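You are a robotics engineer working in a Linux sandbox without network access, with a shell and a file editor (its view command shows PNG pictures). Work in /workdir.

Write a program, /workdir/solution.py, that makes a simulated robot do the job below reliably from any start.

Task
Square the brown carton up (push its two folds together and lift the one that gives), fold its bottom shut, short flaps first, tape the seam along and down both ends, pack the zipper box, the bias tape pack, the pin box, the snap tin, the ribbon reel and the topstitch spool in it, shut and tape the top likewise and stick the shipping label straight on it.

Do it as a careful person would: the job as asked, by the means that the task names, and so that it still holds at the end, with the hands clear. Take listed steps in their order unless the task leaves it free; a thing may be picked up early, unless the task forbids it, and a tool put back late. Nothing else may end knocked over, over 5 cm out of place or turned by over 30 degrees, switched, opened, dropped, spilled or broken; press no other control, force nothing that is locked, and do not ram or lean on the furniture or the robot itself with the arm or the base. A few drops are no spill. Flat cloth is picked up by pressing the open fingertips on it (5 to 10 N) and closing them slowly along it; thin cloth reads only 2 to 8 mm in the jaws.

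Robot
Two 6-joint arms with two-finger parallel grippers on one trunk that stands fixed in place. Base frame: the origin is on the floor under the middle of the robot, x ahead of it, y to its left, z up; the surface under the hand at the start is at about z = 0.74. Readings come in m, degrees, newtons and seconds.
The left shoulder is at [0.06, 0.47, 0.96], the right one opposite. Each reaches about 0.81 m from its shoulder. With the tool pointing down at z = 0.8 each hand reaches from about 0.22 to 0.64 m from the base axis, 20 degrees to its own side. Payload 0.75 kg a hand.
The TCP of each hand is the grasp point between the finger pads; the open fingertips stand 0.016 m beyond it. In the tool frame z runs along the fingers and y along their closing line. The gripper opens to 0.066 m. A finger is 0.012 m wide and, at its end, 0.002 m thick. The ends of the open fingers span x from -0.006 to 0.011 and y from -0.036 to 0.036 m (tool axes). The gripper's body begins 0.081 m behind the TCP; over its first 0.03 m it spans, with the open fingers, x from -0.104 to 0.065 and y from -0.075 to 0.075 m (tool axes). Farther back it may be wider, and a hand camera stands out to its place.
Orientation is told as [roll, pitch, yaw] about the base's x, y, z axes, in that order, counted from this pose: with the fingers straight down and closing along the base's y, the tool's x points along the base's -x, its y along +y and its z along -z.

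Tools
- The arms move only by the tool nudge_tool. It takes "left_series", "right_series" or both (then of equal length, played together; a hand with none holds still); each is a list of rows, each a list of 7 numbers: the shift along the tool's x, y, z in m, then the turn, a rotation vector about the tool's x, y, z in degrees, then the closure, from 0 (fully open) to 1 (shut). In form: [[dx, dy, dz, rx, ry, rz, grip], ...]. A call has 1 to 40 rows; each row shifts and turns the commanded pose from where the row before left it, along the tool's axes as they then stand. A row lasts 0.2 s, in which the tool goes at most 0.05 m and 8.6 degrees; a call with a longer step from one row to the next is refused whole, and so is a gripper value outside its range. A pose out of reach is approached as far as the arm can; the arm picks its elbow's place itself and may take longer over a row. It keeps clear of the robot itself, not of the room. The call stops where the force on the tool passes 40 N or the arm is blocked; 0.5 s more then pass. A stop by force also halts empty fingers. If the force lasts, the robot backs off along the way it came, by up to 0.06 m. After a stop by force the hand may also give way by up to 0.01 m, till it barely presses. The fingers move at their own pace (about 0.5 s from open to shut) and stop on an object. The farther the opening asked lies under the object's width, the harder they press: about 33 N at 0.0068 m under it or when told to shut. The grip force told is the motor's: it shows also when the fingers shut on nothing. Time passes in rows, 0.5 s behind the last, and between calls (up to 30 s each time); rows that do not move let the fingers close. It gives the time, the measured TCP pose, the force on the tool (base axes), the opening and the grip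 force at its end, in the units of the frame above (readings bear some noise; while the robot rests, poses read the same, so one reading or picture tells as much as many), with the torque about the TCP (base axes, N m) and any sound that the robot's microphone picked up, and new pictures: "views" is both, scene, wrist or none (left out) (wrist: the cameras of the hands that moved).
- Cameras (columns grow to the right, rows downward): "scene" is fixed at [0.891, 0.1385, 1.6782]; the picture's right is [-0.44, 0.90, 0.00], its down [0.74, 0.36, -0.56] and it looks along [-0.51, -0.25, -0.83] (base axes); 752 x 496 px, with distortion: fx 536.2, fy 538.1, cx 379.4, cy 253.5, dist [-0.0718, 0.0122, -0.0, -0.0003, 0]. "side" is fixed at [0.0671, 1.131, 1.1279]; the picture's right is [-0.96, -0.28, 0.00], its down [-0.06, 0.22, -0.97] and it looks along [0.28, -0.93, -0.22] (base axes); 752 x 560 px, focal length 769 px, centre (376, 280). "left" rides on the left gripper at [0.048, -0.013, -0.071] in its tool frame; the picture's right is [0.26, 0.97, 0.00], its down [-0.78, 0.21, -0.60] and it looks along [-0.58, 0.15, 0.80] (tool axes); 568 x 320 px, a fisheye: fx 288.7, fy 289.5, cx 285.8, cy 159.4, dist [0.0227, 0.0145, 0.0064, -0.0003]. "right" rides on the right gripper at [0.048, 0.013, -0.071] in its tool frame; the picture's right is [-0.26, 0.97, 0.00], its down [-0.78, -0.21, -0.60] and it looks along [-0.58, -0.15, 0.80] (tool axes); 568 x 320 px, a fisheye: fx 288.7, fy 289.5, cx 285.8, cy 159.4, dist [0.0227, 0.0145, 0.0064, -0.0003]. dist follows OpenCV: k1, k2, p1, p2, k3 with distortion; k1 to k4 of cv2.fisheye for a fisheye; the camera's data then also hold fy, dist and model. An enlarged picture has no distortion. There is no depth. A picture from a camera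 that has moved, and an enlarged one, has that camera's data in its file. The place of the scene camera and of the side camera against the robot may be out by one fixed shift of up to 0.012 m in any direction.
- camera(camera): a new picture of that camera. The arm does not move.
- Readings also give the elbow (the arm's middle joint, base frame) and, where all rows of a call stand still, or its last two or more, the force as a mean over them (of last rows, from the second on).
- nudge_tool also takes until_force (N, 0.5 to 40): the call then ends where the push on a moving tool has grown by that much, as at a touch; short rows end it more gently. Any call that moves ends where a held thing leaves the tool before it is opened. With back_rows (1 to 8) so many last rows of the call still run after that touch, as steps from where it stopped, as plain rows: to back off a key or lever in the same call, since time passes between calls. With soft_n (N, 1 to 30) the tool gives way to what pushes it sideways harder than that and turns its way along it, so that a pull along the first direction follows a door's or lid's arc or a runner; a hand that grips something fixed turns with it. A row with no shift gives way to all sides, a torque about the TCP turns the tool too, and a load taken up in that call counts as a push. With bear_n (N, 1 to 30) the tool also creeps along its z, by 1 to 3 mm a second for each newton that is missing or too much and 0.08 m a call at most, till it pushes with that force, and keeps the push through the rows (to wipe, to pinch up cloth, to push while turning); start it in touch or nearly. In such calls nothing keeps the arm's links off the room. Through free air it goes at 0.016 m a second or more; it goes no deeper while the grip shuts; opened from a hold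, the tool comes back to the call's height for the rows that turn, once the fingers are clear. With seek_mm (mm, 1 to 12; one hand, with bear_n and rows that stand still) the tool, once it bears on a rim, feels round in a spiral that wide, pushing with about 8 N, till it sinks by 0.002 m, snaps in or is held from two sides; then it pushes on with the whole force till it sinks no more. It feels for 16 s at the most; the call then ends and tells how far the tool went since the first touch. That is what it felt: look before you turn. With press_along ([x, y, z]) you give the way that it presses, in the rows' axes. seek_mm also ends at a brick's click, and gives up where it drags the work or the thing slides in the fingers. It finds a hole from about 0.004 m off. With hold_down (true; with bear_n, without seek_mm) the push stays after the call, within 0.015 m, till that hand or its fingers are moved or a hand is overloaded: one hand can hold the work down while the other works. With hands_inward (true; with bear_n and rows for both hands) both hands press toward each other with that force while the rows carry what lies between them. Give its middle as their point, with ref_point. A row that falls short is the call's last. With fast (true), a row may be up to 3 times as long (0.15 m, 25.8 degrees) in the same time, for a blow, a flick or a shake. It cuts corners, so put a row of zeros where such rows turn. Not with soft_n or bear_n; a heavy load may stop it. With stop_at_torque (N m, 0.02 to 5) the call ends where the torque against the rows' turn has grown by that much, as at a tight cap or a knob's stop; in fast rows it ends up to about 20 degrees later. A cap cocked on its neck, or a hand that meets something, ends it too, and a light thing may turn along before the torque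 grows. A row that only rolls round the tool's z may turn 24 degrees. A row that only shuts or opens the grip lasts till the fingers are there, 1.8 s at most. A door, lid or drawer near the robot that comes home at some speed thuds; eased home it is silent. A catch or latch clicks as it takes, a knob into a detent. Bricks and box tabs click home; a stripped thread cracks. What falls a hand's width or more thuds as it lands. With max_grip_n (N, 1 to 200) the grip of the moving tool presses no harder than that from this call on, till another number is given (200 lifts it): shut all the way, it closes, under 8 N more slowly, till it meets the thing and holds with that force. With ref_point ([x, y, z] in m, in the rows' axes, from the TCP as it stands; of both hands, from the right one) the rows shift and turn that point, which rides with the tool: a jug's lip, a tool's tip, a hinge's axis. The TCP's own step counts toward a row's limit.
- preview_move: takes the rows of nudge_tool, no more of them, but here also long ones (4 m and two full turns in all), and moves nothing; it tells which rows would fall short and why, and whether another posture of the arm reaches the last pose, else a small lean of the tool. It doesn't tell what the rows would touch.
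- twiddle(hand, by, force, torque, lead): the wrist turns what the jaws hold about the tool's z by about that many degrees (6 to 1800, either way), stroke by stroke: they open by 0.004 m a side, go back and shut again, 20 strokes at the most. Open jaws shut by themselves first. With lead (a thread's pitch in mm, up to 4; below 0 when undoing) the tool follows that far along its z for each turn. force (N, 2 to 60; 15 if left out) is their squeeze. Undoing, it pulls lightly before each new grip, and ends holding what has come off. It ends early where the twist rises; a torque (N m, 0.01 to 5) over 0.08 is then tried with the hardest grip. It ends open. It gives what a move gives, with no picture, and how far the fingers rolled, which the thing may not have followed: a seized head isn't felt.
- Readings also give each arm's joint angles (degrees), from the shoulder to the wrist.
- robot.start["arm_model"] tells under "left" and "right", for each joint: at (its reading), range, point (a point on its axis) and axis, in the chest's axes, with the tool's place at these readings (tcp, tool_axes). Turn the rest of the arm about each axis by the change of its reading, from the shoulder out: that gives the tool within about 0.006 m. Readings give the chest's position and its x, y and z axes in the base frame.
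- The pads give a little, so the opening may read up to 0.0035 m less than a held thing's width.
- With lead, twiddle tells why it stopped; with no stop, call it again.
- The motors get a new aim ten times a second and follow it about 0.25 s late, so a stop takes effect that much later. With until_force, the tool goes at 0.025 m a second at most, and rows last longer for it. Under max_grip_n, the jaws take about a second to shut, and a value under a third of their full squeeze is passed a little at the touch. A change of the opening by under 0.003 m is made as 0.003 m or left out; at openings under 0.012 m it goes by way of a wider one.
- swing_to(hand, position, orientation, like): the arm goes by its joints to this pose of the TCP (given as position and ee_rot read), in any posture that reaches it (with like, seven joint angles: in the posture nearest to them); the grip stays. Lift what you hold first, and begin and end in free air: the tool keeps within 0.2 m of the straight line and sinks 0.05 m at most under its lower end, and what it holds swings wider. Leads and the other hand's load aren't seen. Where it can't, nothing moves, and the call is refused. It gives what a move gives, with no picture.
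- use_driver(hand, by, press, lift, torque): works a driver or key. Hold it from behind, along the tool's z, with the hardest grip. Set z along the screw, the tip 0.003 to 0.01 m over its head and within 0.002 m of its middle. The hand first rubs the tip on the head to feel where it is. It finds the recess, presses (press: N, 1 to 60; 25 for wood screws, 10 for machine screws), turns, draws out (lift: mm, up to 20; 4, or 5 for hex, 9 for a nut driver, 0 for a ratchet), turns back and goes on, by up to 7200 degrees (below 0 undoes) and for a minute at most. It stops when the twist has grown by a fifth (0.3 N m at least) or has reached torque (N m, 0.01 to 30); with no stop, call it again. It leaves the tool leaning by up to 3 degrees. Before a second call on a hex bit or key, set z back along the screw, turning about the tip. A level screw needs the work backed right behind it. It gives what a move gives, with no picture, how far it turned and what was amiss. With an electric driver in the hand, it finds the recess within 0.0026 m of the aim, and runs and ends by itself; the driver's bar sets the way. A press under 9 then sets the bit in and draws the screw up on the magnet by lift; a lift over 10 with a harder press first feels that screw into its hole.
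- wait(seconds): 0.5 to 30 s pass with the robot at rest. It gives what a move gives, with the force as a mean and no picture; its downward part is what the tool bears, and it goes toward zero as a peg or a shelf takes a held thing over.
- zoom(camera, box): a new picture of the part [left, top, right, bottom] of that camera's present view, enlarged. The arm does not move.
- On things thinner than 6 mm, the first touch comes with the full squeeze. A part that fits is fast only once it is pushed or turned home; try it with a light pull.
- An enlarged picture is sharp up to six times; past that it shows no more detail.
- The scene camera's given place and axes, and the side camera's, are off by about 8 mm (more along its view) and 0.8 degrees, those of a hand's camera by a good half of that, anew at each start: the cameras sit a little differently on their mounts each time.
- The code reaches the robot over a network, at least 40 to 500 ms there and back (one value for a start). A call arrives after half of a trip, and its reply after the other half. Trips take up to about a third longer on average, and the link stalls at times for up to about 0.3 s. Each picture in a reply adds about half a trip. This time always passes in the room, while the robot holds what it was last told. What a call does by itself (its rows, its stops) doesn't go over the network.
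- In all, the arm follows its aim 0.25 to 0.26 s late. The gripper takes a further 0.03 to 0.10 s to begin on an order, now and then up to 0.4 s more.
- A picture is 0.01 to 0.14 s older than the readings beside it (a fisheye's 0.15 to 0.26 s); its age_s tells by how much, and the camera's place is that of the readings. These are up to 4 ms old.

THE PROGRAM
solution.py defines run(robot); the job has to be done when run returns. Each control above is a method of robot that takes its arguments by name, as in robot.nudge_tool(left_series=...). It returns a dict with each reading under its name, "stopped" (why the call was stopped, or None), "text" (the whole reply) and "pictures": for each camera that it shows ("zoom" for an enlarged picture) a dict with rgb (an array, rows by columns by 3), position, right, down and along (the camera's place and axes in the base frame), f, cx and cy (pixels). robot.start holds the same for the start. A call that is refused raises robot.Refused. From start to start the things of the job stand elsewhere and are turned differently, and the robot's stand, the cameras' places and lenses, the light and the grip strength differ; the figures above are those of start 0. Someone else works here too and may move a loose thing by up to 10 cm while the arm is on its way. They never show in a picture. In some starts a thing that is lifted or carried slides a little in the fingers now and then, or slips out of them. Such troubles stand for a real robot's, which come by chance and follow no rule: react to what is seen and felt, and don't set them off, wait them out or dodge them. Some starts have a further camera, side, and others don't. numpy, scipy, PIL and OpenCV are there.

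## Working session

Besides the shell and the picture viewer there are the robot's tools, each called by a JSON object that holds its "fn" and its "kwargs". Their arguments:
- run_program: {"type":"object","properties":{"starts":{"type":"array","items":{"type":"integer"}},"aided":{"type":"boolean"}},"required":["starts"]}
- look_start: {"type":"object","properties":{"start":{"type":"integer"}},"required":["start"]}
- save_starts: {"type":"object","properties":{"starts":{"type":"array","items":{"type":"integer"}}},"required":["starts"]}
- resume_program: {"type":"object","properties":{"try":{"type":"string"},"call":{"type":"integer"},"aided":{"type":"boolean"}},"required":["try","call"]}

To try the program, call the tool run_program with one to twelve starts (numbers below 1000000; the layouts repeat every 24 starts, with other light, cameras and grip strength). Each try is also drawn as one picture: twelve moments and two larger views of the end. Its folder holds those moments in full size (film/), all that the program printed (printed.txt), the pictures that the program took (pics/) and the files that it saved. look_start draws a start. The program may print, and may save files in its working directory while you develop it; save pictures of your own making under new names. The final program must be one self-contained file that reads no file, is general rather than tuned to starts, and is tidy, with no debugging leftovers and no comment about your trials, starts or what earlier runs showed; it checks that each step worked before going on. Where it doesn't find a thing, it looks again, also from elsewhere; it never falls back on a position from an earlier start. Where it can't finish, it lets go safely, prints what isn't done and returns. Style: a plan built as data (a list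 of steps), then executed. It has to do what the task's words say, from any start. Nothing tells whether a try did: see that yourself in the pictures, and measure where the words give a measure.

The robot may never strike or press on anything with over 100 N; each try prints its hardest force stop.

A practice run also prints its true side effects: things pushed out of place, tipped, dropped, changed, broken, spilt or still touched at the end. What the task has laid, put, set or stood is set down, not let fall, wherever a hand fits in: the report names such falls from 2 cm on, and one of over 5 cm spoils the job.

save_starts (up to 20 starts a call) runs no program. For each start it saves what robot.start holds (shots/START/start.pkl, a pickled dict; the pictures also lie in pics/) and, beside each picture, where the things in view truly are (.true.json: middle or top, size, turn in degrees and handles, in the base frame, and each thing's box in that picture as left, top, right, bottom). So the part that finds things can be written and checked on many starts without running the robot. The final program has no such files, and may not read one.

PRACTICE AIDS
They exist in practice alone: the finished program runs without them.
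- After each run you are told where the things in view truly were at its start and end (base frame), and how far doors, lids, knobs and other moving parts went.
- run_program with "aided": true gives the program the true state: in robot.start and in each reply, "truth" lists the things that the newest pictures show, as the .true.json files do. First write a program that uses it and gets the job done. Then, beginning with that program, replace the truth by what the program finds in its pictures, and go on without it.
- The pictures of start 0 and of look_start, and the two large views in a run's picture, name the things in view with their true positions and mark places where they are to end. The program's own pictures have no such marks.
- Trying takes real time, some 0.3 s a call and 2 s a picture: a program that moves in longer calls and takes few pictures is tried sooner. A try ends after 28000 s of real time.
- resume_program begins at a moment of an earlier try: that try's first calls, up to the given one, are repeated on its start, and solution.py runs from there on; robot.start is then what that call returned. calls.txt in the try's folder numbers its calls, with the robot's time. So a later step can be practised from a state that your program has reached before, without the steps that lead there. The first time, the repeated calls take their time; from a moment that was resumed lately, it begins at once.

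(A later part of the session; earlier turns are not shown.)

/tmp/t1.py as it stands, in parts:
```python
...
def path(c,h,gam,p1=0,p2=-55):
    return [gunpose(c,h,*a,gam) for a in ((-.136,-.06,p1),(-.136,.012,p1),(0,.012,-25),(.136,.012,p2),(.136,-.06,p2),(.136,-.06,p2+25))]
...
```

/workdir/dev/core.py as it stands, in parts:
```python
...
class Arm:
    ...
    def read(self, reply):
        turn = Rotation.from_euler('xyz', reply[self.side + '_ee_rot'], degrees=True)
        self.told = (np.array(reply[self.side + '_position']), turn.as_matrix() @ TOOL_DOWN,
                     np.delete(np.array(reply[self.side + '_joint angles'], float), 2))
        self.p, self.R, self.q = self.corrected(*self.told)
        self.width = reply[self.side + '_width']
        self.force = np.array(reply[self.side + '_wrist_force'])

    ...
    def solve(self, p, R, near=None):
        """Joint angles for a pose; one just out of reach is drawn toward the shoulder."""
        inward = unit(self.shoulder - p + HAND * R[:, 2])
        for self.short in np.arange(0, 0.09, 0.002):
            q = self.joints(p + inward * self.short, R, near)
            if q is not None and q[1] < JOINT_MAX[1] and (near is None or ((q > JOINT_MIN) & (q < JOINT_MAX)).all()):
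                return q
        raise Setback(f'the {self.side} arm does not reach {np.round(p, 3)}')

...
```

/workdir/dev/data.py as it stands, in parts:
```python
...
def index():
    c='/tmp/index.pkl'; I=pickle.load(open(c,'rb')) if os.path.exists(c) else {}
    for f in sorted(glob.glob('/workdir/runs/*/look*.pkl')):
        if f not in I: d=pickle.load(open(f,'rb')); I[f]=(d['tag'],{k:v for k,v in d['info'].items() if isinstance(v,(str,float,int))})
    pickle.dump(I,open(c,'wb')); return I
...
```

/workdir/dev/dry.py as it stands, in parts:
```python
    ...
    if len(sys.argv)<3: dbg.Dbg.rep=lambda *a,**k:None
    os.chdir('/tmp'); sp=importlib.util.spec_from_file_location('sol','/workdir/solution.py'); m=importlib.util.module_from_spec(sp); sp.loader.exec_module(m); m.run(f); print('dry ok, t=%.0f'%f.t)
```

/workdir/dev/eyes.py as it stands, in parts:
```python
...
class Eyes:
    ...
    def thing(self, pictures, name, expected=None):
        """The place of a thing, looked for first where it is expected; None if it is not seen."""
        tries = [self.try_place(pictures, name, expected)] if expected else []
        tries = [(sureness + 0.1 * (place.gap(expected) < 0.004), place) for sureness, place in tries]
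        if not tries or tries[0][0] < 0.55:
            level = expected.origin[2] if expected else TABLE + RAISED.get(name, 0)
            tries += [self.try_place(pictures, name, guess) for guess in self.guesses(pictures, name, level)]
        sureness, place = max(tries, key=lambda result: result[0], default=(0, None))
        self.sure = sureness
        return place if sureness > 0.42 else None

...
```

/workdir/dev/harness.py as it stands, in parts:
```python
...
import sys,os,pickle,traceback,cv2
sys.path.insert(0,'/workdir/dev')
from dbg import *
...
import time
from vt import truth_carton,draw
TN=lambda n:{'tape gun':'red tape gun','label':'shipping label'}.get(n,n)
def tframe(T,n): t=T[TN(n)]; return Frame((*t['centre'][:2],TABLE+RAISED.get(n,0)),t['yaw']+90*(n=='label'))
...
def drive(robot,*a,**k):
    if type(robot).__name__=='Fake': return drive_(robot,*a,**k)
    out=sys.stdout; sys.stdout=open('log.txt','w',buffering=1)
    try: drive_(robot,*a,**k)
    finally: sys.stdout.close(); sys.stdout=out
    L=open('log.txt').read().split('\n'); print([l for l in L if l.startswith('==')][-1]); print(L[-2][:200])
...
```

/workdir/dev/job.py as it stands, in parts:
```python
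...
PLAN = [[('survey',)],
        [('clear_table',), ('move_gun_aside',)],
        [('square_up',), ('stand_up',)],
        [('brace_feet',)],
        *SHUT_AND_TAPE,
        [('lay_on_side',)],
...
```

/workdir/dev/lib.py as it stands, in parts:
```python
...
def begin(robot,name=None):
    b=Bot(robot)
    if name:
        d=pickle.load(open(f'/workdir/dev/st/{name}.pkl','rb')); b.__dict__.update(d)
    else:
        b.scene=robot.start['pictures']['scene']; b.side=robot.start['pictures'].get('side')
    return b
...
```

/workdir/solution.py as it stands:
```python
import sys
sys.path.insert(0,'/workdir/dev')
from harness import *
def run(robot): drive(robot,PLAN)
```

```bash
cd /workdir; sed -n 20,353p dev/sight.py
```

```text
        self.clear = np.pad(np.ones(np.array(rgb.shape[:2]) - 4, np.float32), 2)
        sample = rgb[::3, ::3].reshape(-1, 3)
        grey = sample[(sample.min(axis=1) > 60) & (sample.min(axis=1) > 0.8 * sample.max(axis=1))]
        if len(grey) > 300:
            rgb *= 150 / np.median(grey) / np.median(grey / grey.mean(axis=1, keepdims=True), axis=0)
        self.tones = np.log(rgb + 25)
        self.hue, saturation, self.value = cv2.split(cv2.cvtColor(rgb, cv2.COLOR_RGB2HSV))
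        self.saturation = saturation * self.value / (self.value + 6)
        self.richness, self.shares = np.log((rgb[..., 0] + 6) / (rgb[..., 2] + 6)), {}

    def share(self, colour):
        """For each pixel, how surely it has this colour."""
        if colour not in self.shares:
            if colour in COLOURS:
                hue, tolerance, low, high = COLOURS[colour]
                share = (np.clip(2.5 - 2 * np.abs(wrap(self.hue - hue)) / tolerance, 0, 1)
                         * np.clip((self.saturation - low) / (high - low), 0, 1) * np.clip(self.value / 10 - 1.2, 0, 1))
            elif colour == 'dark':
                share = np.clip((110 - self.value) / 35, 0, 1)
            elif colour == 'bright':
                share = self.share('white') * np.clip(self.value / 150 - 0.5, 0, 1)
            else:
                share = np.clip(3 - self.saturation / 0.1, 0, 1) * np.clip(self.value / 30 - 2, 0, 1)
            self.shares[colour] = share.astype(np.float32)
        return self.shares[colour]

    def patches(self, colour):
        """The outlines of the patches of a colour."""
        mask = cv2.morphologyEx(np.uint8(self.share(colour) * self.clear > 0.5), cv2.MORPH_CLOSE, np.ones((3, 3)))
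        outlines = cv2.findContours(mask, cv2.RETR_EXTERNAL, cv2.CHAIN_APPROX_NONE)[0]
        return [outline[:, 0] for outline in outlines if len(outline) > 14]

    def hide(self, points):
        """Leaves out the part of the picture that these points span."""
        points = points[(points - self.place) @ self.axes[:, 2] > -0.02]
        if len(points):
            outline = cv2.convexHull(np.int32(self.project(points).clip(-999, 1999)))
            cv2.fillConvexPoly(self.clear, outline, 0)
            cv2.polylines(self.clear, [outline], True, 0, 7)

    def shows(self, point):
        pixel = self.project(point)
        return (pixel > -10).all() and (pixel < np.array(self.clear.shape[::-1]) + 10).all()

    def project(self, points, nudge=None):
        """Pixels of points; a nudge turns (degrees) and shifts the camera."""
        place, axes = self.pose(nudge)
        q = (points - place) @ axes
        aside = np.hypot(q[..., 0], q[..., 1]) + 1e-9
        return self.centre + self.focus * q[..., :2] * (self.spread(np.arctan2(aside, q[..., 2])) / aside)[..., None]

    def pose(self, nudge=None):
        return (self.place, self.axes) if nudge is None else (self.place + nudge[3:], rot(nudge[:3]) @ self.axes)

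    def spread(self, angle):
        """How far from the picture's middle, in focal lengths, the lens puts a ray at this angle to its axis."""
        k = self.data.get('dist', (0, 0))
        if self.data.get('model') == 'fisheye':
            return angle * np.polyval([*k[::-1], 1], angle ** 2)
        radius = np.tan(np.minimum(angle, 1.0))
        return radius * np.polyval([k[1], k[0], 1], radius ** 2)

    def on_level(self, pixels, height):
        """Where the rays of pixels meet a level plane."""
        q = (np.asarray(pixels, float) - self.centre) / self.focus
        radius, angles = np.linalg.norm(q, axis=-1, keepdims=True) + 1e-9, np.linspace(0, 1.3, 200)
        angle = np.interp(radius, self.spread(angles), angles)
        rays = np.concatenate([q / radius * np.sin(angle), np.cos(angle)], axis=-1) @ self.axes.T
        return self.place + rays * (height - self.place[2]) / np.minimum(rays[..., 2:], -1e-3)

    @staticmethod
    def read(image, pixels):
        grid = np.float32(pixels).reshape(len(pixels), -1, 2)
        return cv2.remap(image, grid, None, cv2.INTER_LINEAR).reshape(*pixels.shape[:-1], *image.shape[2:])


# ---------------------------------------------------------------- fitting shapes to pictures

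class Solid:
    """A convex body of one colour between two rings of corners. `rims` tells how much its inner edges count."""

    def __init__(self, lower, upper, colour, rims=0.0, weight=1.0):
        self.colour, self.rims, self.weight, self.round = colour, rims, weight, len(lower) > 4
        self.corners = np.vstack([lower, upper])
        each = np.arange(len(lower))
        ahead, count = np.roll(each, -1), len(lower)
        sides = np.cross(lower[ahead] - lower, upper - lower)
        self.normals = np.vstack([sides / np.linalg.norm(sides, axis=1, keepdims=True), Z, -Z])
        self.offsets = (self.corners @ self.normals.T).max(axis=0)
        self.starts, self.ends = np.vstack([upper, lower, lower]), np.vstack([upper[ahead], lower[ahead], upper])
        self.faces = np.c_[np.tile(each, 3), np.r_[[count] * count, [count + 1] * count, np.roll(each, 1)]]
        self.sharp = np.arange(3 * count) < (2 * count if self.round else 12)

    def edges(self, eye, spacing):
        """Points on the edges seen from an eye, their directions, and whether they are on the outline."""
        facing = (self.normals @ eye > self.offsets)[self.faces].sum(axis=1)
        chosen = np.flatnonzero((facing == 1) | (facing == 2) & self.sharp & (self.rims > 0))
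        ways = self.ends - self.starts
        counts = np.int32(np.round(np.linalg.norm(ways[chosen], axis=1) / spacing) + self.round * 0.5).clip(self.round)
        index = np.repeat(chosen, counts)
        shares = np.concatenate([(np.arange(count) + 0.5) / count for count in counts] + [[]])
        return self.starts[index] + ways[index] * shares[:, None], ways[index], facing[index] == 1

    def crossing(self, eye, points):
        """Where the rays from an eye enter the solid, as shares of the way to points; infinite if they miss."""
        slope = (points - eye) @ self.normals.T
        share = (self.offsets - self.normals @ eye) / np.where(np.abs(slope) < 1e-12, 1e-12, slope)
        enter, leave = np.where(slope < 0, share, 0).max(axis=1), np.where(slope >= 0, share, np.inf).min(axis=1)
        return np.where(enter < leave, enter, np.inf)


def oblong(length, width):
    return np.array([(x * length / 2, y * width / 2, 0) for x, y in ((1, 1), (-1, 1), (-1, -1), (1, -1))])


def prism(ring, height, colour, middle=(0, 0, 0), **options):
    return Solid(ring + middle - Z * height / 2, ring + middle + Z * height / 2, colour, **options)


def box(length, width, *rest, **options):
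    return prism(oblong(length, width), *rest, **options)


def disc(diameter, *rest, **options):
    return prism(np.array([(cosd(turn), sind(turn), 0) for turn in range(0, 360, 15)]) * diameter * 0.503, *rest, **options)


def placed(poses, owner, points):
    return np.einsum('nij,nj->ni', np.array([R for _, R in poses])[owner], points) + np.array([p for p, _ in poses])[owner]


def first_hits(solids, poses, eye, points):
    """For rays from the eye through points: which solid each meets first, and at what share of the way."""
    shares = np.array([solid.crossing((eye - p) @ R, (points - p) @ R) for solid, (p, R) in zip(solids, poses)])
    return shares.argmin(axis=0), shares.min(axis=0)


class Contour:
    """The edges of posed solids that a picture shows, and the picture's edges across them within a reach."""

    def __init__(self, picture, nudge, solids, poses, reach):
        eye = picture.pose(nudge)[0]
        pixel = np.linalg.norm(np.mean([p for p, _ in poses], axis=0) - eye) / picture.focus[0]
        parts = [solid.edges((eye - p) @ R, 7 * pixel) for solid, (p, R) in zip(solids, poses)]
        owner = np.concatenate([np.full(len(part[0]), index) for index, part in enumerate(parts)])
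        local, ways, outline = map(np.concatenate, zip(*parts))
        points = placed(poses, owner, local)
        ways = placed(poses, owner, local + ways) - points
        out = np.cross(ways, points - eye)
        middles = placed(poses, owner, np.array([solid.corners.mean(axis=0) for solid in solids])[owner])
        out *= np.sign(np.einsum('ni,ni->n', out, points - middles))[:, None]
        out *= pixel / (np.linalg.norm(out, axis=1, keepdims=True) + 1e-12)
        pixels = picture.project(points, nudge)
        along = picture.project(points + 0.01 * ways, nudge) - pixels
        along /= np.linalg.norm(along, axis=1, keepdims=True) + 1e-12
        across = along[:, ::-1] * (1, -1)
        across *= np.sign(np.einsum('ni,ni->n', across, picture.project(points + out, nudge) - pixels))[:, None]
        distance = np.linalg.norm(points - eye, axis=1)
        seen = (1 - first_hits(solids, poses, eye, points + 0.3 * out * outline[:, None])[1]) * distance < 0.0015
        behind, share = first_hits(solids, poses, eye, points + 2.5 * out)
        colours = np.array([solid.colour for solid in solids])
        alike = np.isfinite(share) & (colours[behind] == colours[owner])
        seam = alike & outline & (np.abs(share - 1) * distance < 0.009)
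        weight = np.array([solid.weight for solid in solids])[owner] * np.where(seam, 0.4, 1)
        weight = weight * np.where(outline, 1, np.array([solid.rims for solid in solids])[owner])
        keep = seen & (weight > 0) & (picture.read(picture.clear, pixels) > 0.9)
        self.picture, self.owner, self.local, self.weight = picture, owner[keep], local[keep], weight[keep]
        self.pixels, self.across, self.free = pixels[keep], across[keep], ~alike[keep]
        self.offsets, self.strengths = np.zeros((2, keep.sum(), 5))
        if keep.any():
            self.search(along[keep], colours[self.owner], reach)

    def search(self, along, colours, reach):
        picture, steps = self.picture, np.arange(-reach - 4, reach + 5)
        grid = (self.pixels[:, None, None] + steps[:, None, None] * self.across[:, None, None]
                + vec(-2.5, 0, 2.5)[:, None] * along[:, None, None])
        tones = picture.read(picture.tones, grid)
        rises = tones[:, 2:] - tones[:, :-2]
        rises = rises + 2 * (rises - rises.mean(axis=-1, keepdims=True))
        mean = np.linalg.norm(rises.mean(axis=2), axis=-1)
        contrast = mean * np.clip(1.3 - np.linalg.norm(rises.std(axis=2), axis=-1) / (mean + 1e-6), 0, 1)[...]
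        share = np.zeros(grid.shape[:2])
        for colour in set(colours):
            share[colours == colour] = picture.read(picture.share(colour), grid[colours == colour]).mean(axis=2)
        inner, outer = share[:, 1:-7], share[:, 7:-1]
        gate = np.where(self.free[:, None], 0.25 * inner + 0.75 * np.clip(inner - outer, 0, 1), np.minimum(inner, outer) * 0.6)
        clear = picture.read(picture.clear, grid[:, :, 1])
        before, here, after = mean[:, 2:-4], mean[:, 3:-3], mean[:, 4:-2]
        strength = ((here >= before) & (here > after)) * (0.08 + gate) * clear[:, 4:-4]
        strength *= 1 - np.exp(-(contrast[:, 3:-3] / 0.12) ** 2)
        offsets = steps[4:-4] + 0.5 * (after - before) / np.maximum(2 * here - before - after, 1e-6)
        best = np.argsort(-strength, axis=1)[:, :5]
        self.offsets, self.strengths = np.take_along_axis(offsets, best, 1), np.take_along_axis(strength, best, 1)

    def shifts(self, nudge, poses):
        """How far the edges move across themselves with other poses."""
        return ((self.picture.project(placed(poses, self.owner, self.local), nudge) - self.pixels) * self.across).sum(axis=1)

    @property
    def support(self):
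        """For each edge point, how well an edge of the picture lies on it."""
        return np.minimum(1, (self.strengths * np.exp(-self.offsets ** 2 / 6)).max(axis=1, initial=0) / 0.4)


class Fit:
    """Finds the numbers of a model, and a nudge for each camera, that lay the model's edges on the pictures'.

    `posing` gives the solids' poses for the numbers; `spread` tells how far these may be from their guess.
    `sway` gives each camera's nudge for further unknowns, which have a spread of one."""

    def __init__(self, pictures, solids, posing, guess, spread, sway):
        self.pictures, self.solids, self.posing = pictures, solids, posing
        self.guess, self.spread, self.sway = np.array(guess, float), np.array(spread, float), np.array(sway)
        self.state, self.count = np.zeros(len(guess) + self.sway.shape[2]), len(guess)

    def unpack(self, state):
        return self.guess + self.spread * state[:self.count], self.sway @ state[self.count:]

    @property
    def numbers(self):
        return self.unpack(self.state)[0]

    def contours(self, reach):
        numbers, nudges = self.unpack(self.state)
        poses = self.posing(numbers)
        return [Contour(picture, nudge, self.solids, poses, reach) for picture, nudge in zip(self.pictures, nudges)]

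    def slopes(self, contours):
        """How the edges move with each unknown."""
        numbers, nudges = self.unpack(self.state)
        steady, moved = self.posing(numbers), [self.posing(numbers + step) for step in np.diag(self.spread) * 1e-4]
        blocks = []
        for contour, nudge, sway in zip(contours, nudges, self.sway):
            by_camera = np.array([contour.shifts(nudge + step, steady) for step in np.eye(6) * 1e-4]).T
            blocks.append(np.column_stack([contour.shifts(nudge, poses) for poses in moved] + [by_camera @ sway]))
        return np.vstack(blocks) / 1e-4

    def improve(self, reach, starts=1):
        contours = self.contours(reach)
        J = self.slopes(contours)
        offsets, strengths, weights = (np.concatenate([getattr(contour, name) for contour in contours])
                                       for name in ('offsets', 'strengths', 'weight'))
        steps = np.random.default_rng(0).normal(size=(starts, len(self.state)))
        steps *= (np.linspace(0, 0.6 * reach, starts) / (np.linalg.norm(steps @ J.T, axis=1) / np.sqrt(len(J) + 1) + 1e-9))[:, None]
        for blur in np.geomspace(max(1.2, reach / 3), 1.2, 10):
            likely = strengths * np.exp(-0.5 * ((offsets - (steps @ J.T)[..., None]) / blur) ** 2)
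            total = likely.sum(axis=2) + 1e-9
            pull = J.T * (0.3 * weights * total / (total + 0.15) / blur ** 2)[:, None]
            aims = (likely * offsets).sum(axis=2) / total
            steps = np.linalg.solve(pull @ J + np.eye(len(self.state)), pull @ aims[..., None] - self.state[:, None])[..., 0]
        scores = 0.3 * np.log1p(total / 0.15) @ weights - 0.5 * ((self.state + steps) ** 2).sum(axis=1)
        self.state, self.information = self.state + steps[scores.argmax()], pull[scores.argmax()] @ J
        return self

    def settle(self, reach):
        while reach > 7:
            self.improve(reach, 24)
            reach = int(reach * 0.55)
        return self.improve(5).improve(3)

    def evidence(self):
        """For each edge point: its weight, how well the picture bears it out, and whether it is against another colour."""
        contours = self.contours(3)
        return [np.concatenate([getattr(contour, name) for contour in contours]) for name in ('weight', 'support', 'free')]

    def quality(self):
        """The share of the edges that the pictures bear out, and how many edge points there are."""
        weights, support, _ = self.evidence()
        return support @ weights / (weights.sum() + 1e-6), weights.sum()

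    def score(self, bars=(0.35, 0.35)):
        weights, support, free = self.evidence()
        return weights @ (support - np.where(free, *bars))

    def sweep(self, index, values):
        """Sets one number to the best of these values; in doubt, to one near its guess."""
        def score(value):
            self.guess[index], self.state[index] = value, 0
            return self.score((0.75, 0.5)) - min(5, abs(value - expected) / 6)

        expected = self.guess[index]
        score(max(values, key=score))


# ---------------------------------------------------------------- shapes of the job's things

def packet(length, width, height, colour):
    return [box(length, width, height, colour, Z * height / 2),
            box(0.865 * length, 0.605 * width, 0.0004, 'white', Z * height, weight=0.5)]


def bobbin(diameter, height, colour, core, hole):
    return [disc(core, height - 0.004, colour, Z * height / 2), disc(hole, height + 0.0004, 'dark', Z * height / 2),
            disc(diameter, 0.002, 'white', Z * 0.001, weight=0.4), disc(diameter, 0.002, 'white', Z * (height - 0.001))]


def finger(side):
    rings = [np.array([(right, thick, z), (left, thick, z), (left, 0, z), (right, 0, z)]) * (1, side, 1)
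             for left, right, thick, z in ((-0.0086, 0.0156, 0.0125, -0.019), (-0.0026, 0.0076, 0.001, 0.016))]
    return Solid(*[ring[::side] + Y * side * 0.0334 for ring in rings], 'dark')


SHAPES = {'zipper box': packet(0.095, 0.044, 0.028, 'blue'), 'bias tape pack': packet(0.08, 0.05, 0.022, 'green'),
          'pin box': packet(0.072, 0.046, 0.024, 'yellow'),
          'snap tin': [disc(0.0525, 0.03, 'red', Z * 0.015), disc(0.043, 0.0004, 'white', Z * 0.03)],
          'ribbon reel': bobbin(0.0533, 0.028, 'purple', 0.049, 0.0125),
          'topstitch spool': bobbin(0.04, 0.056, 'orange', 0.036, 0.007),
          'tape gun': [box(0.12, 0.022, 0.03, 'red', (-0.093, -0.017, 0), weight=0.5),
                       disc(0.106, 0.048, 'orange', (0.0365, 0.0095, 0)), disc(0.074, 0.05, 'red', (0.0365, 0.0095, 0)),
                       disc(0.0246, 0.052, 'dark', (0.141, -0.05, 0), weight=0.5)],
          'label': [box(0.114, 0.092, 0.0004, 'white'), box(0.116, 0.117, 0.072, 'dark', (0.026, 0, -0.039), weight=0.3)]}

TAPE_SOLIDS = [disc(0.025, 0.048, 'orange'), disc(0.106, 0.048, 'orange', (-0.1045, 0.0595, 0)),
               prism(oblong(0.101, 0.001) @ rot(Z * 62.6), 0.048, 'orange', (-0.034, 0.039, 0))]

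CARTON_SOLIDS = [box(*size, 'brown') for sizes in (((0.24, 0.004, 0.101), (0.17, 0.004, 0.093)),
                                                    ((0.2355, 0.004, 0.085), (0.164, 0.004, 0.085)),
                                                    ((0.2355, 0.004, 0.085), (0.164, 0.004, 0.085))) for size in sizes * 2]


def carton_poses(middle, R, shear, bottom, top):
    """The four walls, from the front one round to the left, then the bottom flaps and the top flaps in that order."""
    slant = vec(cosd(shear), sind(shear), 0)
    walls = []
    for along, centre in ((X, -0.085 * slant), (slant, 0.12 * X), (-X, 0.085 * slant), (-slant, -0.12 * X)):
        inward = vec(-along[1], along[0], 0)
        walls.append((centre - 0.002 * inward, np.c_[along, inward, Z]))
    flaps = []
    for end, angles in ((1, bottom), (-1, top)):
        for (centre, W), angle, height in zip(walls, angles, (0.0505, 0.0465) * 2):
            c, s = cosd(angle), end * sind(angle)
            F = W @ np.array([[1, 0, 0], [0, c, s], [0, -s, c]])
            flaps.append((centre + end * (Z * height + F[:, 2] * 0.0425), F))
    return [(middle + R @ p, R @ F) for p, F in walls + flaps]
```

```bash
cd /workdir; cat > dev/build.py <<'E'
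"""python3 dev/build.py [bundle]: writes solution.py"""
import re,sys,ast
D='/workdir/dev/'
rd=lambda n:open(D+n+'.py').read()
if sys.argv[1:]==['bundle']:
    names=['core','sight','eyes','job','lib','geom','dbg','vt','harness']
    out='import sys,types\nSRC=%r\n'%{n:rd(n).replace("sys.path.insert(0,'/workdir/dev')","pass") for n in names}
    out+='''for n,s in SRC.items():
    m=sys.modules[n]=types.ModuleType(n); exec(compile(s,n+'.py','exec'),m.__dict__)
from harness import *
def run(robot): drive(robot,PLAN)
'''
    open('/workdir/solution.py','w').write(out); sys.exit()
HEAD='''"""Sets up a flat carton, tapes its bottom, packs six items, tapes its top and labels it.

The plan at the end of this file is a list of stages; `Job` carries them out, `Eyes` finds things with the hands'
cameras, and `Rig` moves the soft arms."""

import contextlib
import re

import cv2
import numpy as np
from scipy.linalg import block_diag
from scipy.spatial.transform import Rotation

'''
parts=[]
for n in ('core','sight','eyes','job'):
    s=rd(n); s=s[s.index('# ------'):]
    s=re.sub(r'(?m)^ *self\.eyes\.(peek|note)\(.*\)\n','',s)
    s=re.sub(r'(?m)^ *self\.last = fit\n','',s)
    s=re.sub(r'(?m)^ *self\.sure = sureness\n','',s)
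    s=s.replace('self.sure','sureness').replace('self.short','short')
    parts.append(s.strip('\n'))
s=HEAD+'\n\n\n'.join(parts)+'\n'
ast.parse(s)
open(sys.argv[1] if sys.argv[1:] else '/workdir/solution.py','w').write(s)
print(len(s.split('\n')),'lines; longest',max(map(len,s.split('\n'))))
E
python3 dev/build.py /tmp/clean.py; python3 -m pyflakes /tmp/clean.py 2>&1 | head; head -12 dev/lib.py dev/geom.py dev/vt.py | cut -c1-170; grep -n "open(\|load(" dev/lib.py dev/geom.py dev/vt.py | cut -c1-150
```

```text
1916 lines; longest 136
python3.13: No module named pyflakes
==> dev/lib.py <==
import numpy as np, time, os, pickle
from scipy.spatial.transform import Rotation as Rot
R0=np.diag([-1.,1.,-1.])
def rpy2R(e): return Rot.from_euler('xyz',e,degrees=True).as_matrix()@R0
def R2rpy(R): return Rot.from_matrix(R@R0).as_euler('xyz',degrees=True)
def rv(R): return Rot.from_matrix(R).as_rotvec(degrees=True)
def rot(v): return Rot.from_rotvec(np.array(v,float),degrees=True).as_matrix()
def unit(v): v=np.array(v,float); return v/np.linalg.norm(v)
def frame(z,y=None,x=None):
    z=unit(z)
    if y is not None:
        y=np.array(y,float); y=unit(y-z*(y@z)); return np.c_[np.cross(y,z),y,z]

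==> dev/geom.py <==
import numpy as np
def grid(x,y,z,s=.012):
    g=[np.linspace(a,b,max(2,int((b-a)/s)+1)) for a,b in (x,y,z)]
    P=np.stack(np.meshgrid(*g),-1).reshape(-1,3)
    on=np.zeros(len(P),bool)
    for i,(a,b) in enumerate((x,y,z)): on|=np.isclose(P[:,i],a)|np.isclose(P[:,i],b)
    return P[on]
FIX={'rail':grid((-.03,.03),(-.075,.075),(-.111,-.081)),'d405':grid((-.11,-.03),(-.024,.024),(-.15,-.098)),
     'cube':grid((.04,.066),(-.026,.026),(-.09,-.062)),'body':grid((-.035,.035),(-.04,.04),(-.22,-.111),.02)}
def fingers(w):
    P=[]
    for d in np.arange(0,.098,.008):

==> dev/vt.py <==
"""vision test helpers"""
from sight import *
from data import *
from job import SIZES
COL=dict(zip(SIZES,('blue','green','yellow','red','purple','orange')))
def truth_carton(T):
    t=T['brown carton']; g=lambda n,d:T.get('brown carton '+n,{}).get('now',d)
    sh=g('left wall',g('right wall',180-g('back wall',178)))
    roll=90 if t['tilt']<45 else 0 if t['centre'][2]>.85 else 180
    R=rot(Z*t['yaw'])@rot(X*roll); mid=np.array(t['centre'])+R@(vec(0,.002,0)+.085*vec(cosd(sh),sind(sh),0))
    W=('front','right','back','left')
    return mid,R,sh,[g(w+' bottom flap',0) for w in W],[g(w+' top flap',0) for w in W]
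dev/lib.py:94:        d=pickle.load(open(f'/workdir/dev/st/{name}.pkl','rb')); b.__dict__.update(d)
dev/lib.py:100:    pickle.dump({k:v for k,v in b.__dict__.items() if k not in('r','last')},open(f'/workdir/dev/st/{name}.pkl','wb')); print('SAVED',na
```

```bash
cd /workdir; python3 - <<'E'
import re
s=open('dev/harness.py').read()
v=open('dev/vt.py').read()
f=v[v.index('def truth_carton'):]; f=f[:f.index('\ndef ',5)+1]
s=s.replace('from vt import truth_carton,draw\n',f)
open('dev/harness.py','w').write(s)
b=open('dev/build.py').read().replace("'dbg','vt','harness'","'dbg','harness'"); open('dev/build.py','w').write(b)
E
sed -n 1,20p dev/harness.py | cut -c1-140; grep -n "^import\|^from" dev/lib.py dev/geom.py dev/dbg.py; python3 dev/build.py bundle; cd /tmp; python3 -c "
import importlib.util as u
s=u.spec_from_file_location('sol','/workdir/solution.py'); m=u.module_from_spec(s); s.loader.exec_module(m); print(m.run, len(m.PLAN))"; cd /workdir; export OMP_NUM_THREADS=1 OPENBLAS_NUM_THREADS=1; time python3 dev/dry.py 7 | tail -5
```

```text
"""dev loader: truth eyes that also record the pictures, per-step pickles"""
import sys,os,pickle,traceback,cv2
sys.path.insert(0,'/workdir/dev')
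from dbg import *
import dbg, job
from job import *
import time
def truth_carton(T):
    t=T['brown carton']; g=lambda n,d:T.get('brown carton '+n,{}).get('now',d)
    sh=g('left wall',g('right wall',180-g('back wall',178)))
    roll=90 if t['tilt']<45 else 0 if t['centre'][2]>.85 else 180
    R=rot(Z*t['yaw'])@rot(X*roll); mid=np.array(t['centre'])+R@(vec(0,.002,0)+.085*vec(cosd(sh),sind(sh),0))
    W=('front','right','back','left')
    return mid,R,sh,[g(w+' bottom flap',0) for w in W],[g(w+' top flap',0) for w in W]
TN=lambda n:{'tape gun':'red tape gun','label':'shipping label'}.get(n,n)
def tframe(T,n): t=T[TN(n)]; return Frame((*t['centre'][:2],TABLE+RAISED.get(n,0)),t['yaw']+90*(n=='label'))
def diff(a,b,per=360): return 'none' if a is None else f_([*((a.origin-b.origin)[:2]*1000),wrap(a.yaw-b.yaw,per) if per else 0])
class Dry:
    """expected values, for dry runs"""
    dry=True
dev/lib.py:1:import numpy as np, time, os, pickle
dev/lib.py:2:from scipy.spatial.transform import Rotation as Rot
dev/geom.py:1:import numpy as np
dev/dbg.py:1:import os,pickle,time
dev/dbg.py:2:from core import *
dev/dbg.py:3:import lib
dev/dbg.py:4:from lib import project,truth
dev/dbg.py:43:from scipy.optimize import least_squares
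dev/dbg.py:55:import geom
<function run at 0x7f0a61155440> 20
== check_tape [] call 638 t=1330
== stick_label [] call 640 t=1340
== check_label [] call 660 t=1397
== end call 662
dry ok, t=1407
real	0m10.466s
user	0m10.416s
sys	0m0.050s
```

{"fn": "run_program", "kwargs": {"starts": [4,7,8,10,11,13,15,17,18,19,22,23], "aided": true}}

```text
start 4: the program ran to its end; ended at 419 s after 201 calls; force stops 0; side effects: none; picture: runs/076_start4/film.png
truly, at the start (base frame, m): brown carton middle [0.481, -0.186, 0.742], turned -95.0 degrees; zipper box middle [0.312, 0.185, 0.754], turned 107.0 degrees; brown carton inside top [0.437, -0.183, 0.828], turned -95.0 degrees; bias tape pack middle [0.397, 0.015, 0.751], turned -95.0 degrees; pin box middle [0.443, 0.125, 0.752], turned 87.0 degrees; snap tin middle [0.299, 0.09, 0.755], turned -178.0 degrees; ribbon reel middle [0.548, -0.013, 0.754], turned -90.0 degrees; topstitch spool middle [0.513, 0.201, 0.768], turned -103.0 degrees; shipping label middle [0.622, 0.06, 0.815], turned -90.0 degrees; brown carton left bottom flap middle [0.394, -0.144, 0.749], turned to 0.0 degrees (shut 90.0, open 0.0); brown carton front bottom flap middle [0.388, -0.179, 0.742], turned to 0.0 degrees (shut 90.0, open 0.0); label feeder middle [0.648, 0.06, 0.777], turned -90.0 degrees; brown carton left wall middle [0.484, -0.151, 0.749], turned to 2.0 degrees (shut 90.0, open 0.0); brown carton back bottom flap middle [0.374, -0.348, 0.752], turned to 0.0 degrees (shut 90.0, open 0.0); brown carton right bottom flap middle [0.375, -0.383, 0.745], turned to -0.0 degrees (shut 90.0, open 0.0)
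truly, at the end (base frame, m): brown carton middle [0.306, -0.163, 0.876], turned -4.0 degrees; zipper box middle [0.358, 0.622, 0.754], turned -180.0 degrees; brown carton inside top [0.313, -0.076, 0.921], turned -4.0 degrees; bias tape pack middle [0.36, 0.479, 0.751], turned 0.0 degrees; pin box middle [0.45, 0.401, 0.752], turned -180.0 degrees; snap tin middle [0.357, 0.339, 0.755], turned -110.0 degrees; ribbon reel middle [0.453, 0.724, 0.754], turned -63.0 degrees; topstitch spool middle [0.513, 0.201, 0.768], turned -103.0 degrees; shipping label middle [0.622, 0.06, 0.815], turned -90.0 degrees; brown carton front bottom flap middle [0.306, -0.164, 0.97], turned to -1.3 degrees (shut 90.0, open 0.0); brown carton back bottom flap middle [0.406, -0.01, 0.969], turned to -13.7 degrees (shut 90.0, open 0.0); brown carton left bottom flap middle [0.238, -0.084, 0.966], turned to 5.7 degrees (shut 90.0, open 0.0); brown carton right bottom flap middle [0.464, -0.093, 0.963], turned to 21.8 degrees (shut 90.0, open 0.0); brown carton back wall middle [0.405, -0.021, 0.876], turned to 121.1 degrees (shut 90.0, open 0.0); brown carton left wall middle [0.234, -0.082, 0.876], turned to 58.9 degrees (shut 90.0, open 0.0); brown carton right wall middle [0.477, -0.102, 0.876], turned to 58.9 degrees (shut 90.0, open 0.0)
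truly, parts that move: brown carton left bottom flap turns from 90 (shut) to 0 (open) degrees: 0 at the start, -18.9 to 6.6 on the way, 5.7 at the end; brown carton front bottom flap turns from 90 (shut) to 0 (open) degrees: 0 at the start, -2.2 to 3 on the way, -1.3 at the end; brown carton left wall turns from 90 (shut) to 0 (open) degrees: 2 at the start, 2 to 93.2 on the way, 58.9 at the end; brown carton back bottom flap turns from 90 (shut) to 0 (open) degrees: 0 at the start, -32.8 to 0 on the way, -13.7 at the end; brown carton right bottom flap turns from 90 (shut) to 0 (open) degrees: -0 at the start, -5.4 to 45.6 on the way, 21.8 at the end; brown carton back wall turns from 90 (shut) to 0 (open) degrees: 178 at the start, 45 to 178 on the way, 121.1 at the end; brown carton right wall turns from 90 (shut) to 0 (open) degrees: 2 at the start, 2 to 135 on the way, 58.9 at the end; brown carton left top flap turns from 90 (shut) to 0 (open) degrees: 0 at the start, -0.4 to 7.1 on the way, 1.4 at the end
== fold_short_flaps [] call 196 t=408
GAVE UP ('fold_short_flaps',)

start 7: the program ran to its end; ended at 1461 s after 771 calls; force stops 2, the hardest at 48 N; side effects: none; picture: runs/076_start7/film.png
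truly, at the start (base frame, m): brown carton middle [0.478, -0.144, 0.742], turned -93.0 degrees; zipper box middle [0.344, 0.301, 0.754], turned 162.0 degrees; brown carton inside top [0.433, -0.142, 0.828], turned -93.0 degrees; bias tape pack middle [0.435, 0.075, 0.751], turned -74.0 degrees; pin box middle [0.328, 0.064, 0.752], turned 49.0 degrees; snap tin middle [0.328, 0.21, 0.755], turned 57.0 degrees; ribbon reel middle [0.535, 0.082, 0.754], turned 24.0 degrees; topstitch spool middle [0.458, 0.228, 0.768], turned 10.0 degrees; shipping label middle [0.642, 0.142, 0.815], turned -66.0 degrees; brown carton left bottom flap middle [0.389, -0.105, 0.749], turned to 0.0 degrees (shut 90.0, open 0.0); brown carton front bottom flap middle [0.384, -0.14, 0.742], turned to 0.0 degrees (shut 90.0, open 0.0); brown carton left wall middle [0.479, -0.109, 0.749], turned to 2.0 degrees (shut 90.0, open 0.0); brown carton back bottom flap middle [0.376, -0.309, 0.752], turned to 0.0 degrees (shut 90.0, open 0.0); brown carton back wall middle [0.469, -0.314, 0.752], turned to 178.0 degrees (shut 90.0, open 0.0); brown carton left top flap middle [0.569, -0.113, 0.749], turned to 0.0 degrees (shut 90.0, open 0.0); brown carton front top flap middle [0.571, -0.149, 0.742], turned to 0.0 degrees (shut 90.0, open 0.0)
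truly, at the end (base frame, m): brown carton middle [0.51, -0.08, 0.792], turned -47.0 degrees; zipper box middle [0.41, -0.154, 0.781], turned -134.0 degrees; brown carton inside top [0.446, -0.139, 0.748], turned -47.0 degrees; bias tape pack middle [0.404, -0.145, 0.757], turned 46.0 degrees; pin box middle [0.435, -0.193, 0.758], turned -134.0 degrees; snap tin middle [0.483, -0.147, 0.761], turned 150.0 degrees; ribbon reel middle [0.471, -0.091, 0.76], turned 41.0 degrees; topstitch spool middle [0.484, -0.101, 0.8], turned 84.0 degrees; shipping label middle [0.477, -0.114, 0.845], turned -137.0 degrees; brown carton left top flap middle [0.394, -0.082, 0.836], turned to 93.7 degrees (shut 90.0, open 0.0); brown carton back top flap middle [0.416, -0.171, 0.843], turned to 90.5 degrees (shut 90.0, open 0.0); brown carton front top flap middle [0.478, -0.11, 0.843], turned to 90.5 degrees (shut 90.0, open 0.0); brown carton left wall middle [0.364, -0.051, 0.792], turned to 89.0 degrees (shut 90.0, open 0.0); brown carton back wall middle [0.384, -0.2, 0.792], turned to 91.0 degrees (shut 90.0, open 0.0); brown carton right top flap middle [0.5, -0.198, 0.835], turned to 96.0 degrees (shut 90.0, open 0.0); brown carton left bottom flap middle [0.394, -0.082, 0.745], turned to 89.7 degrees (shut 90.0, open 0.0)
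truly, parts that move: brown carton left bottom flap turns from 90 (shut) to 0 (open) degrees: 0 at the start, -19.4 to 160.4 on the way, 89.7 at the end; brown carton front bottom flap turns from 90 (shut) to 0 (open) degrees: 0 at the start, -17.8 to 90.3 on the way, 90 at the end; brown carton left wall turns from 90 (shut) to 0 (open) degrees: 2 at the start, 2 to 96.3 on the way, 89 at the end; brown carton back bottom flap turns from 90 (shut) to 0 (open) degrees: 0 at the start, -19.9 to 90.3 on the way, 90 at the end; brown carton back wall turns from 90 (shut) to 0 (open) degrees: 178 at the start, 45 to 178 on the way, 91 at the end; brown carton left top flap turns from 90 (shut) to 0 (open) degrees: 0 at the start, 0 to 157.1 on the way, 93.7 at the end; brown carton front top flap turns from 90 (shut) to 0 (open) degrees: 0 at the start, -92.8 to 90.5 on the way, 90.5 at the end; brown carton back top flap turns from 90 (shut) to 0 (open) degrees: 0 at the start, -96.7 to 90.7 on the way, 90.5 at the end
== end call 771
== end call 771

start 8: the program ran to its end; ended at 151 s after 86 calls; force stops 0; side effects: none; picture: runs/076_start8/film.png
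truly, at the start (base frame, m): brown carton middle [0.427, -0.205, 0.742], turned -90.0 degrees; zipper box middle [0.488, 0.031, 0.754], turned 11.0 degrees; brown carton inside top [0.382, -0.205, 0.828], turned -90.0 degrees; bias tape pack middle [0.518, 0.16, 0.751], turned 178.0 degrees; pin box middle [0.312, 0.01, 0.752], turned -86.0 degrees; snap tin middle [0.427, 0.189, 0.755], turned -156.0 degrees; ribbon reel middle [0.627, -0.094, 0.754], turned 116.0 degrees; topstitch spool middle [0.481, -0.05, 0.768], turned 163.0 degrees; shipping label middle [0.622, 0.06, 0.815], turned -90.0 degrees; brown carton left bottom flap middle [0.337, -0.17, 0.749], turned to 0.0 degrees (shut 90.0, open 0.0); brown carton front bottom flap middle [0.333, -0.205, 0.742], turned to 0.0 degrees (shut 90.0, open 0.0); brown carton left wall middle [0.427, -0.17, 0.749], turned to 2.0 degrees (shut 90.0, open 0.0); brown carton back bottom flap middle [0.333, -0.375, 0.752], turned to 0.0 degrees (shut 90.0, open 0.0); brown carton left top flap middle [0.517, -0.17, 0.749], turned to 0.0 degrees (shut 90.0, open 0.0); brown carton back wall middle [0.427, -0.375, 0.752], turned to 178.0 degrees (shut 90.0, open 0.0); brown carton front top flap middle [0.521, -0.205, 0.742], turned to 0.0 degrees (shut 90.0, open 0.0)
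truly, at the end (base frame, m): brown carton middle [0.427, -0.205, 0.742], turned -90.0 degrees; zipper box middle [0.355, 0.477, 0.754], turned 0.0 degrees; brown carton inside top [0.382, -0.205, 0.828], turned -90.0 degrees; bias tape pack middle [0.445, 0.399, 0.751], turned 179.0 degrees; pin box middle [0.357, 0.34, 0.752], turned -1.0 degrees; snap tin middle [0.427, 0.189, 0.755], turned -156.0 degrees; ribbon reel middle [0.712, -0.065, 0.754], turned 121.0 degrees; topstitch spool middle [0.354, 0.615, 0.768], turned -118.0 degrees; shipping label middle [0.622, 0.06, 0.815], turned -90.0 degrees; brown carton left top flap middle [0.517, -0.17, 0.749], turned to 0.0 degrees (shut 90.0, open 0.0); brown carton front top flap middle [0.521, -0.205, 0.742], turned to 0.0 degrees (shut 90.0, open 0.0); brown carton left wall middle [0.427, -0.17, 0.749], turned to 2.0 degrees (shut 90.0, open 0.0); brown carton left bottom flap middle [0.337, -0.17, 0.749], turned to 0.0 degrees (shut 90.0, open 0.0); brown carton back top flap middle [0.521, -0.375, 0.752], turned to 0.0 degrees (shut 90.0, open 0.0); brown carton front bottom flap middle [0.333, -0.205, 0.742], turned to 0.0 degrees (shut 90.0, open 0.0); label feeder middle [0.648, 0.06, 0.777], turned -90.0 degrees
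truly, parts that move: brown carton left bottom flap turns from 90 (shut) to 0 (open) degrees: 0 at the start, 0 to 0 on the way, 0 at the end; brown carton front bottom flap turns from 90 (shut) to 0 (open) degrees: 0 at the start, 0 to 0 on the way, 0 at the end; brown carton left wall turns from 90 (shut) to 0 (open) degrees: 2 at the start, 2 to 2 on the way, 2 at the end; brown carton back bottom flap turns from 90 (shut) to 0 (open) degrees: 0 at the start, 0 to 0 on the way, 0 at the end; brown carton left top flap turns from 90 (shut) to 0 (open) degrees: 0 at the start, 0 to 0 on the way, 0 at the end; brown carton back wall turns from 90 (shut) to 0 (open) degrees: 178 at the start, 178 to 178 on the way, 178 at the end; brown carton front top flap turns from 90 (shut) to 0 (open) degrees: 0 at the start, 0 to 0 on the way, 0 at the end; brown carton right bottom flap turns from 90 (shut) to 0 (open) degrees: -0 at the start, -0 to -0 on the way, -0 at the end
== clear_table [] call 83 t=147
GAVE UP ('clear_table',)

start 10: the program ran to its end; ended at 652 s after 302 calls; force stops 0; side effects: none; picture: runs/076_start10/film.png
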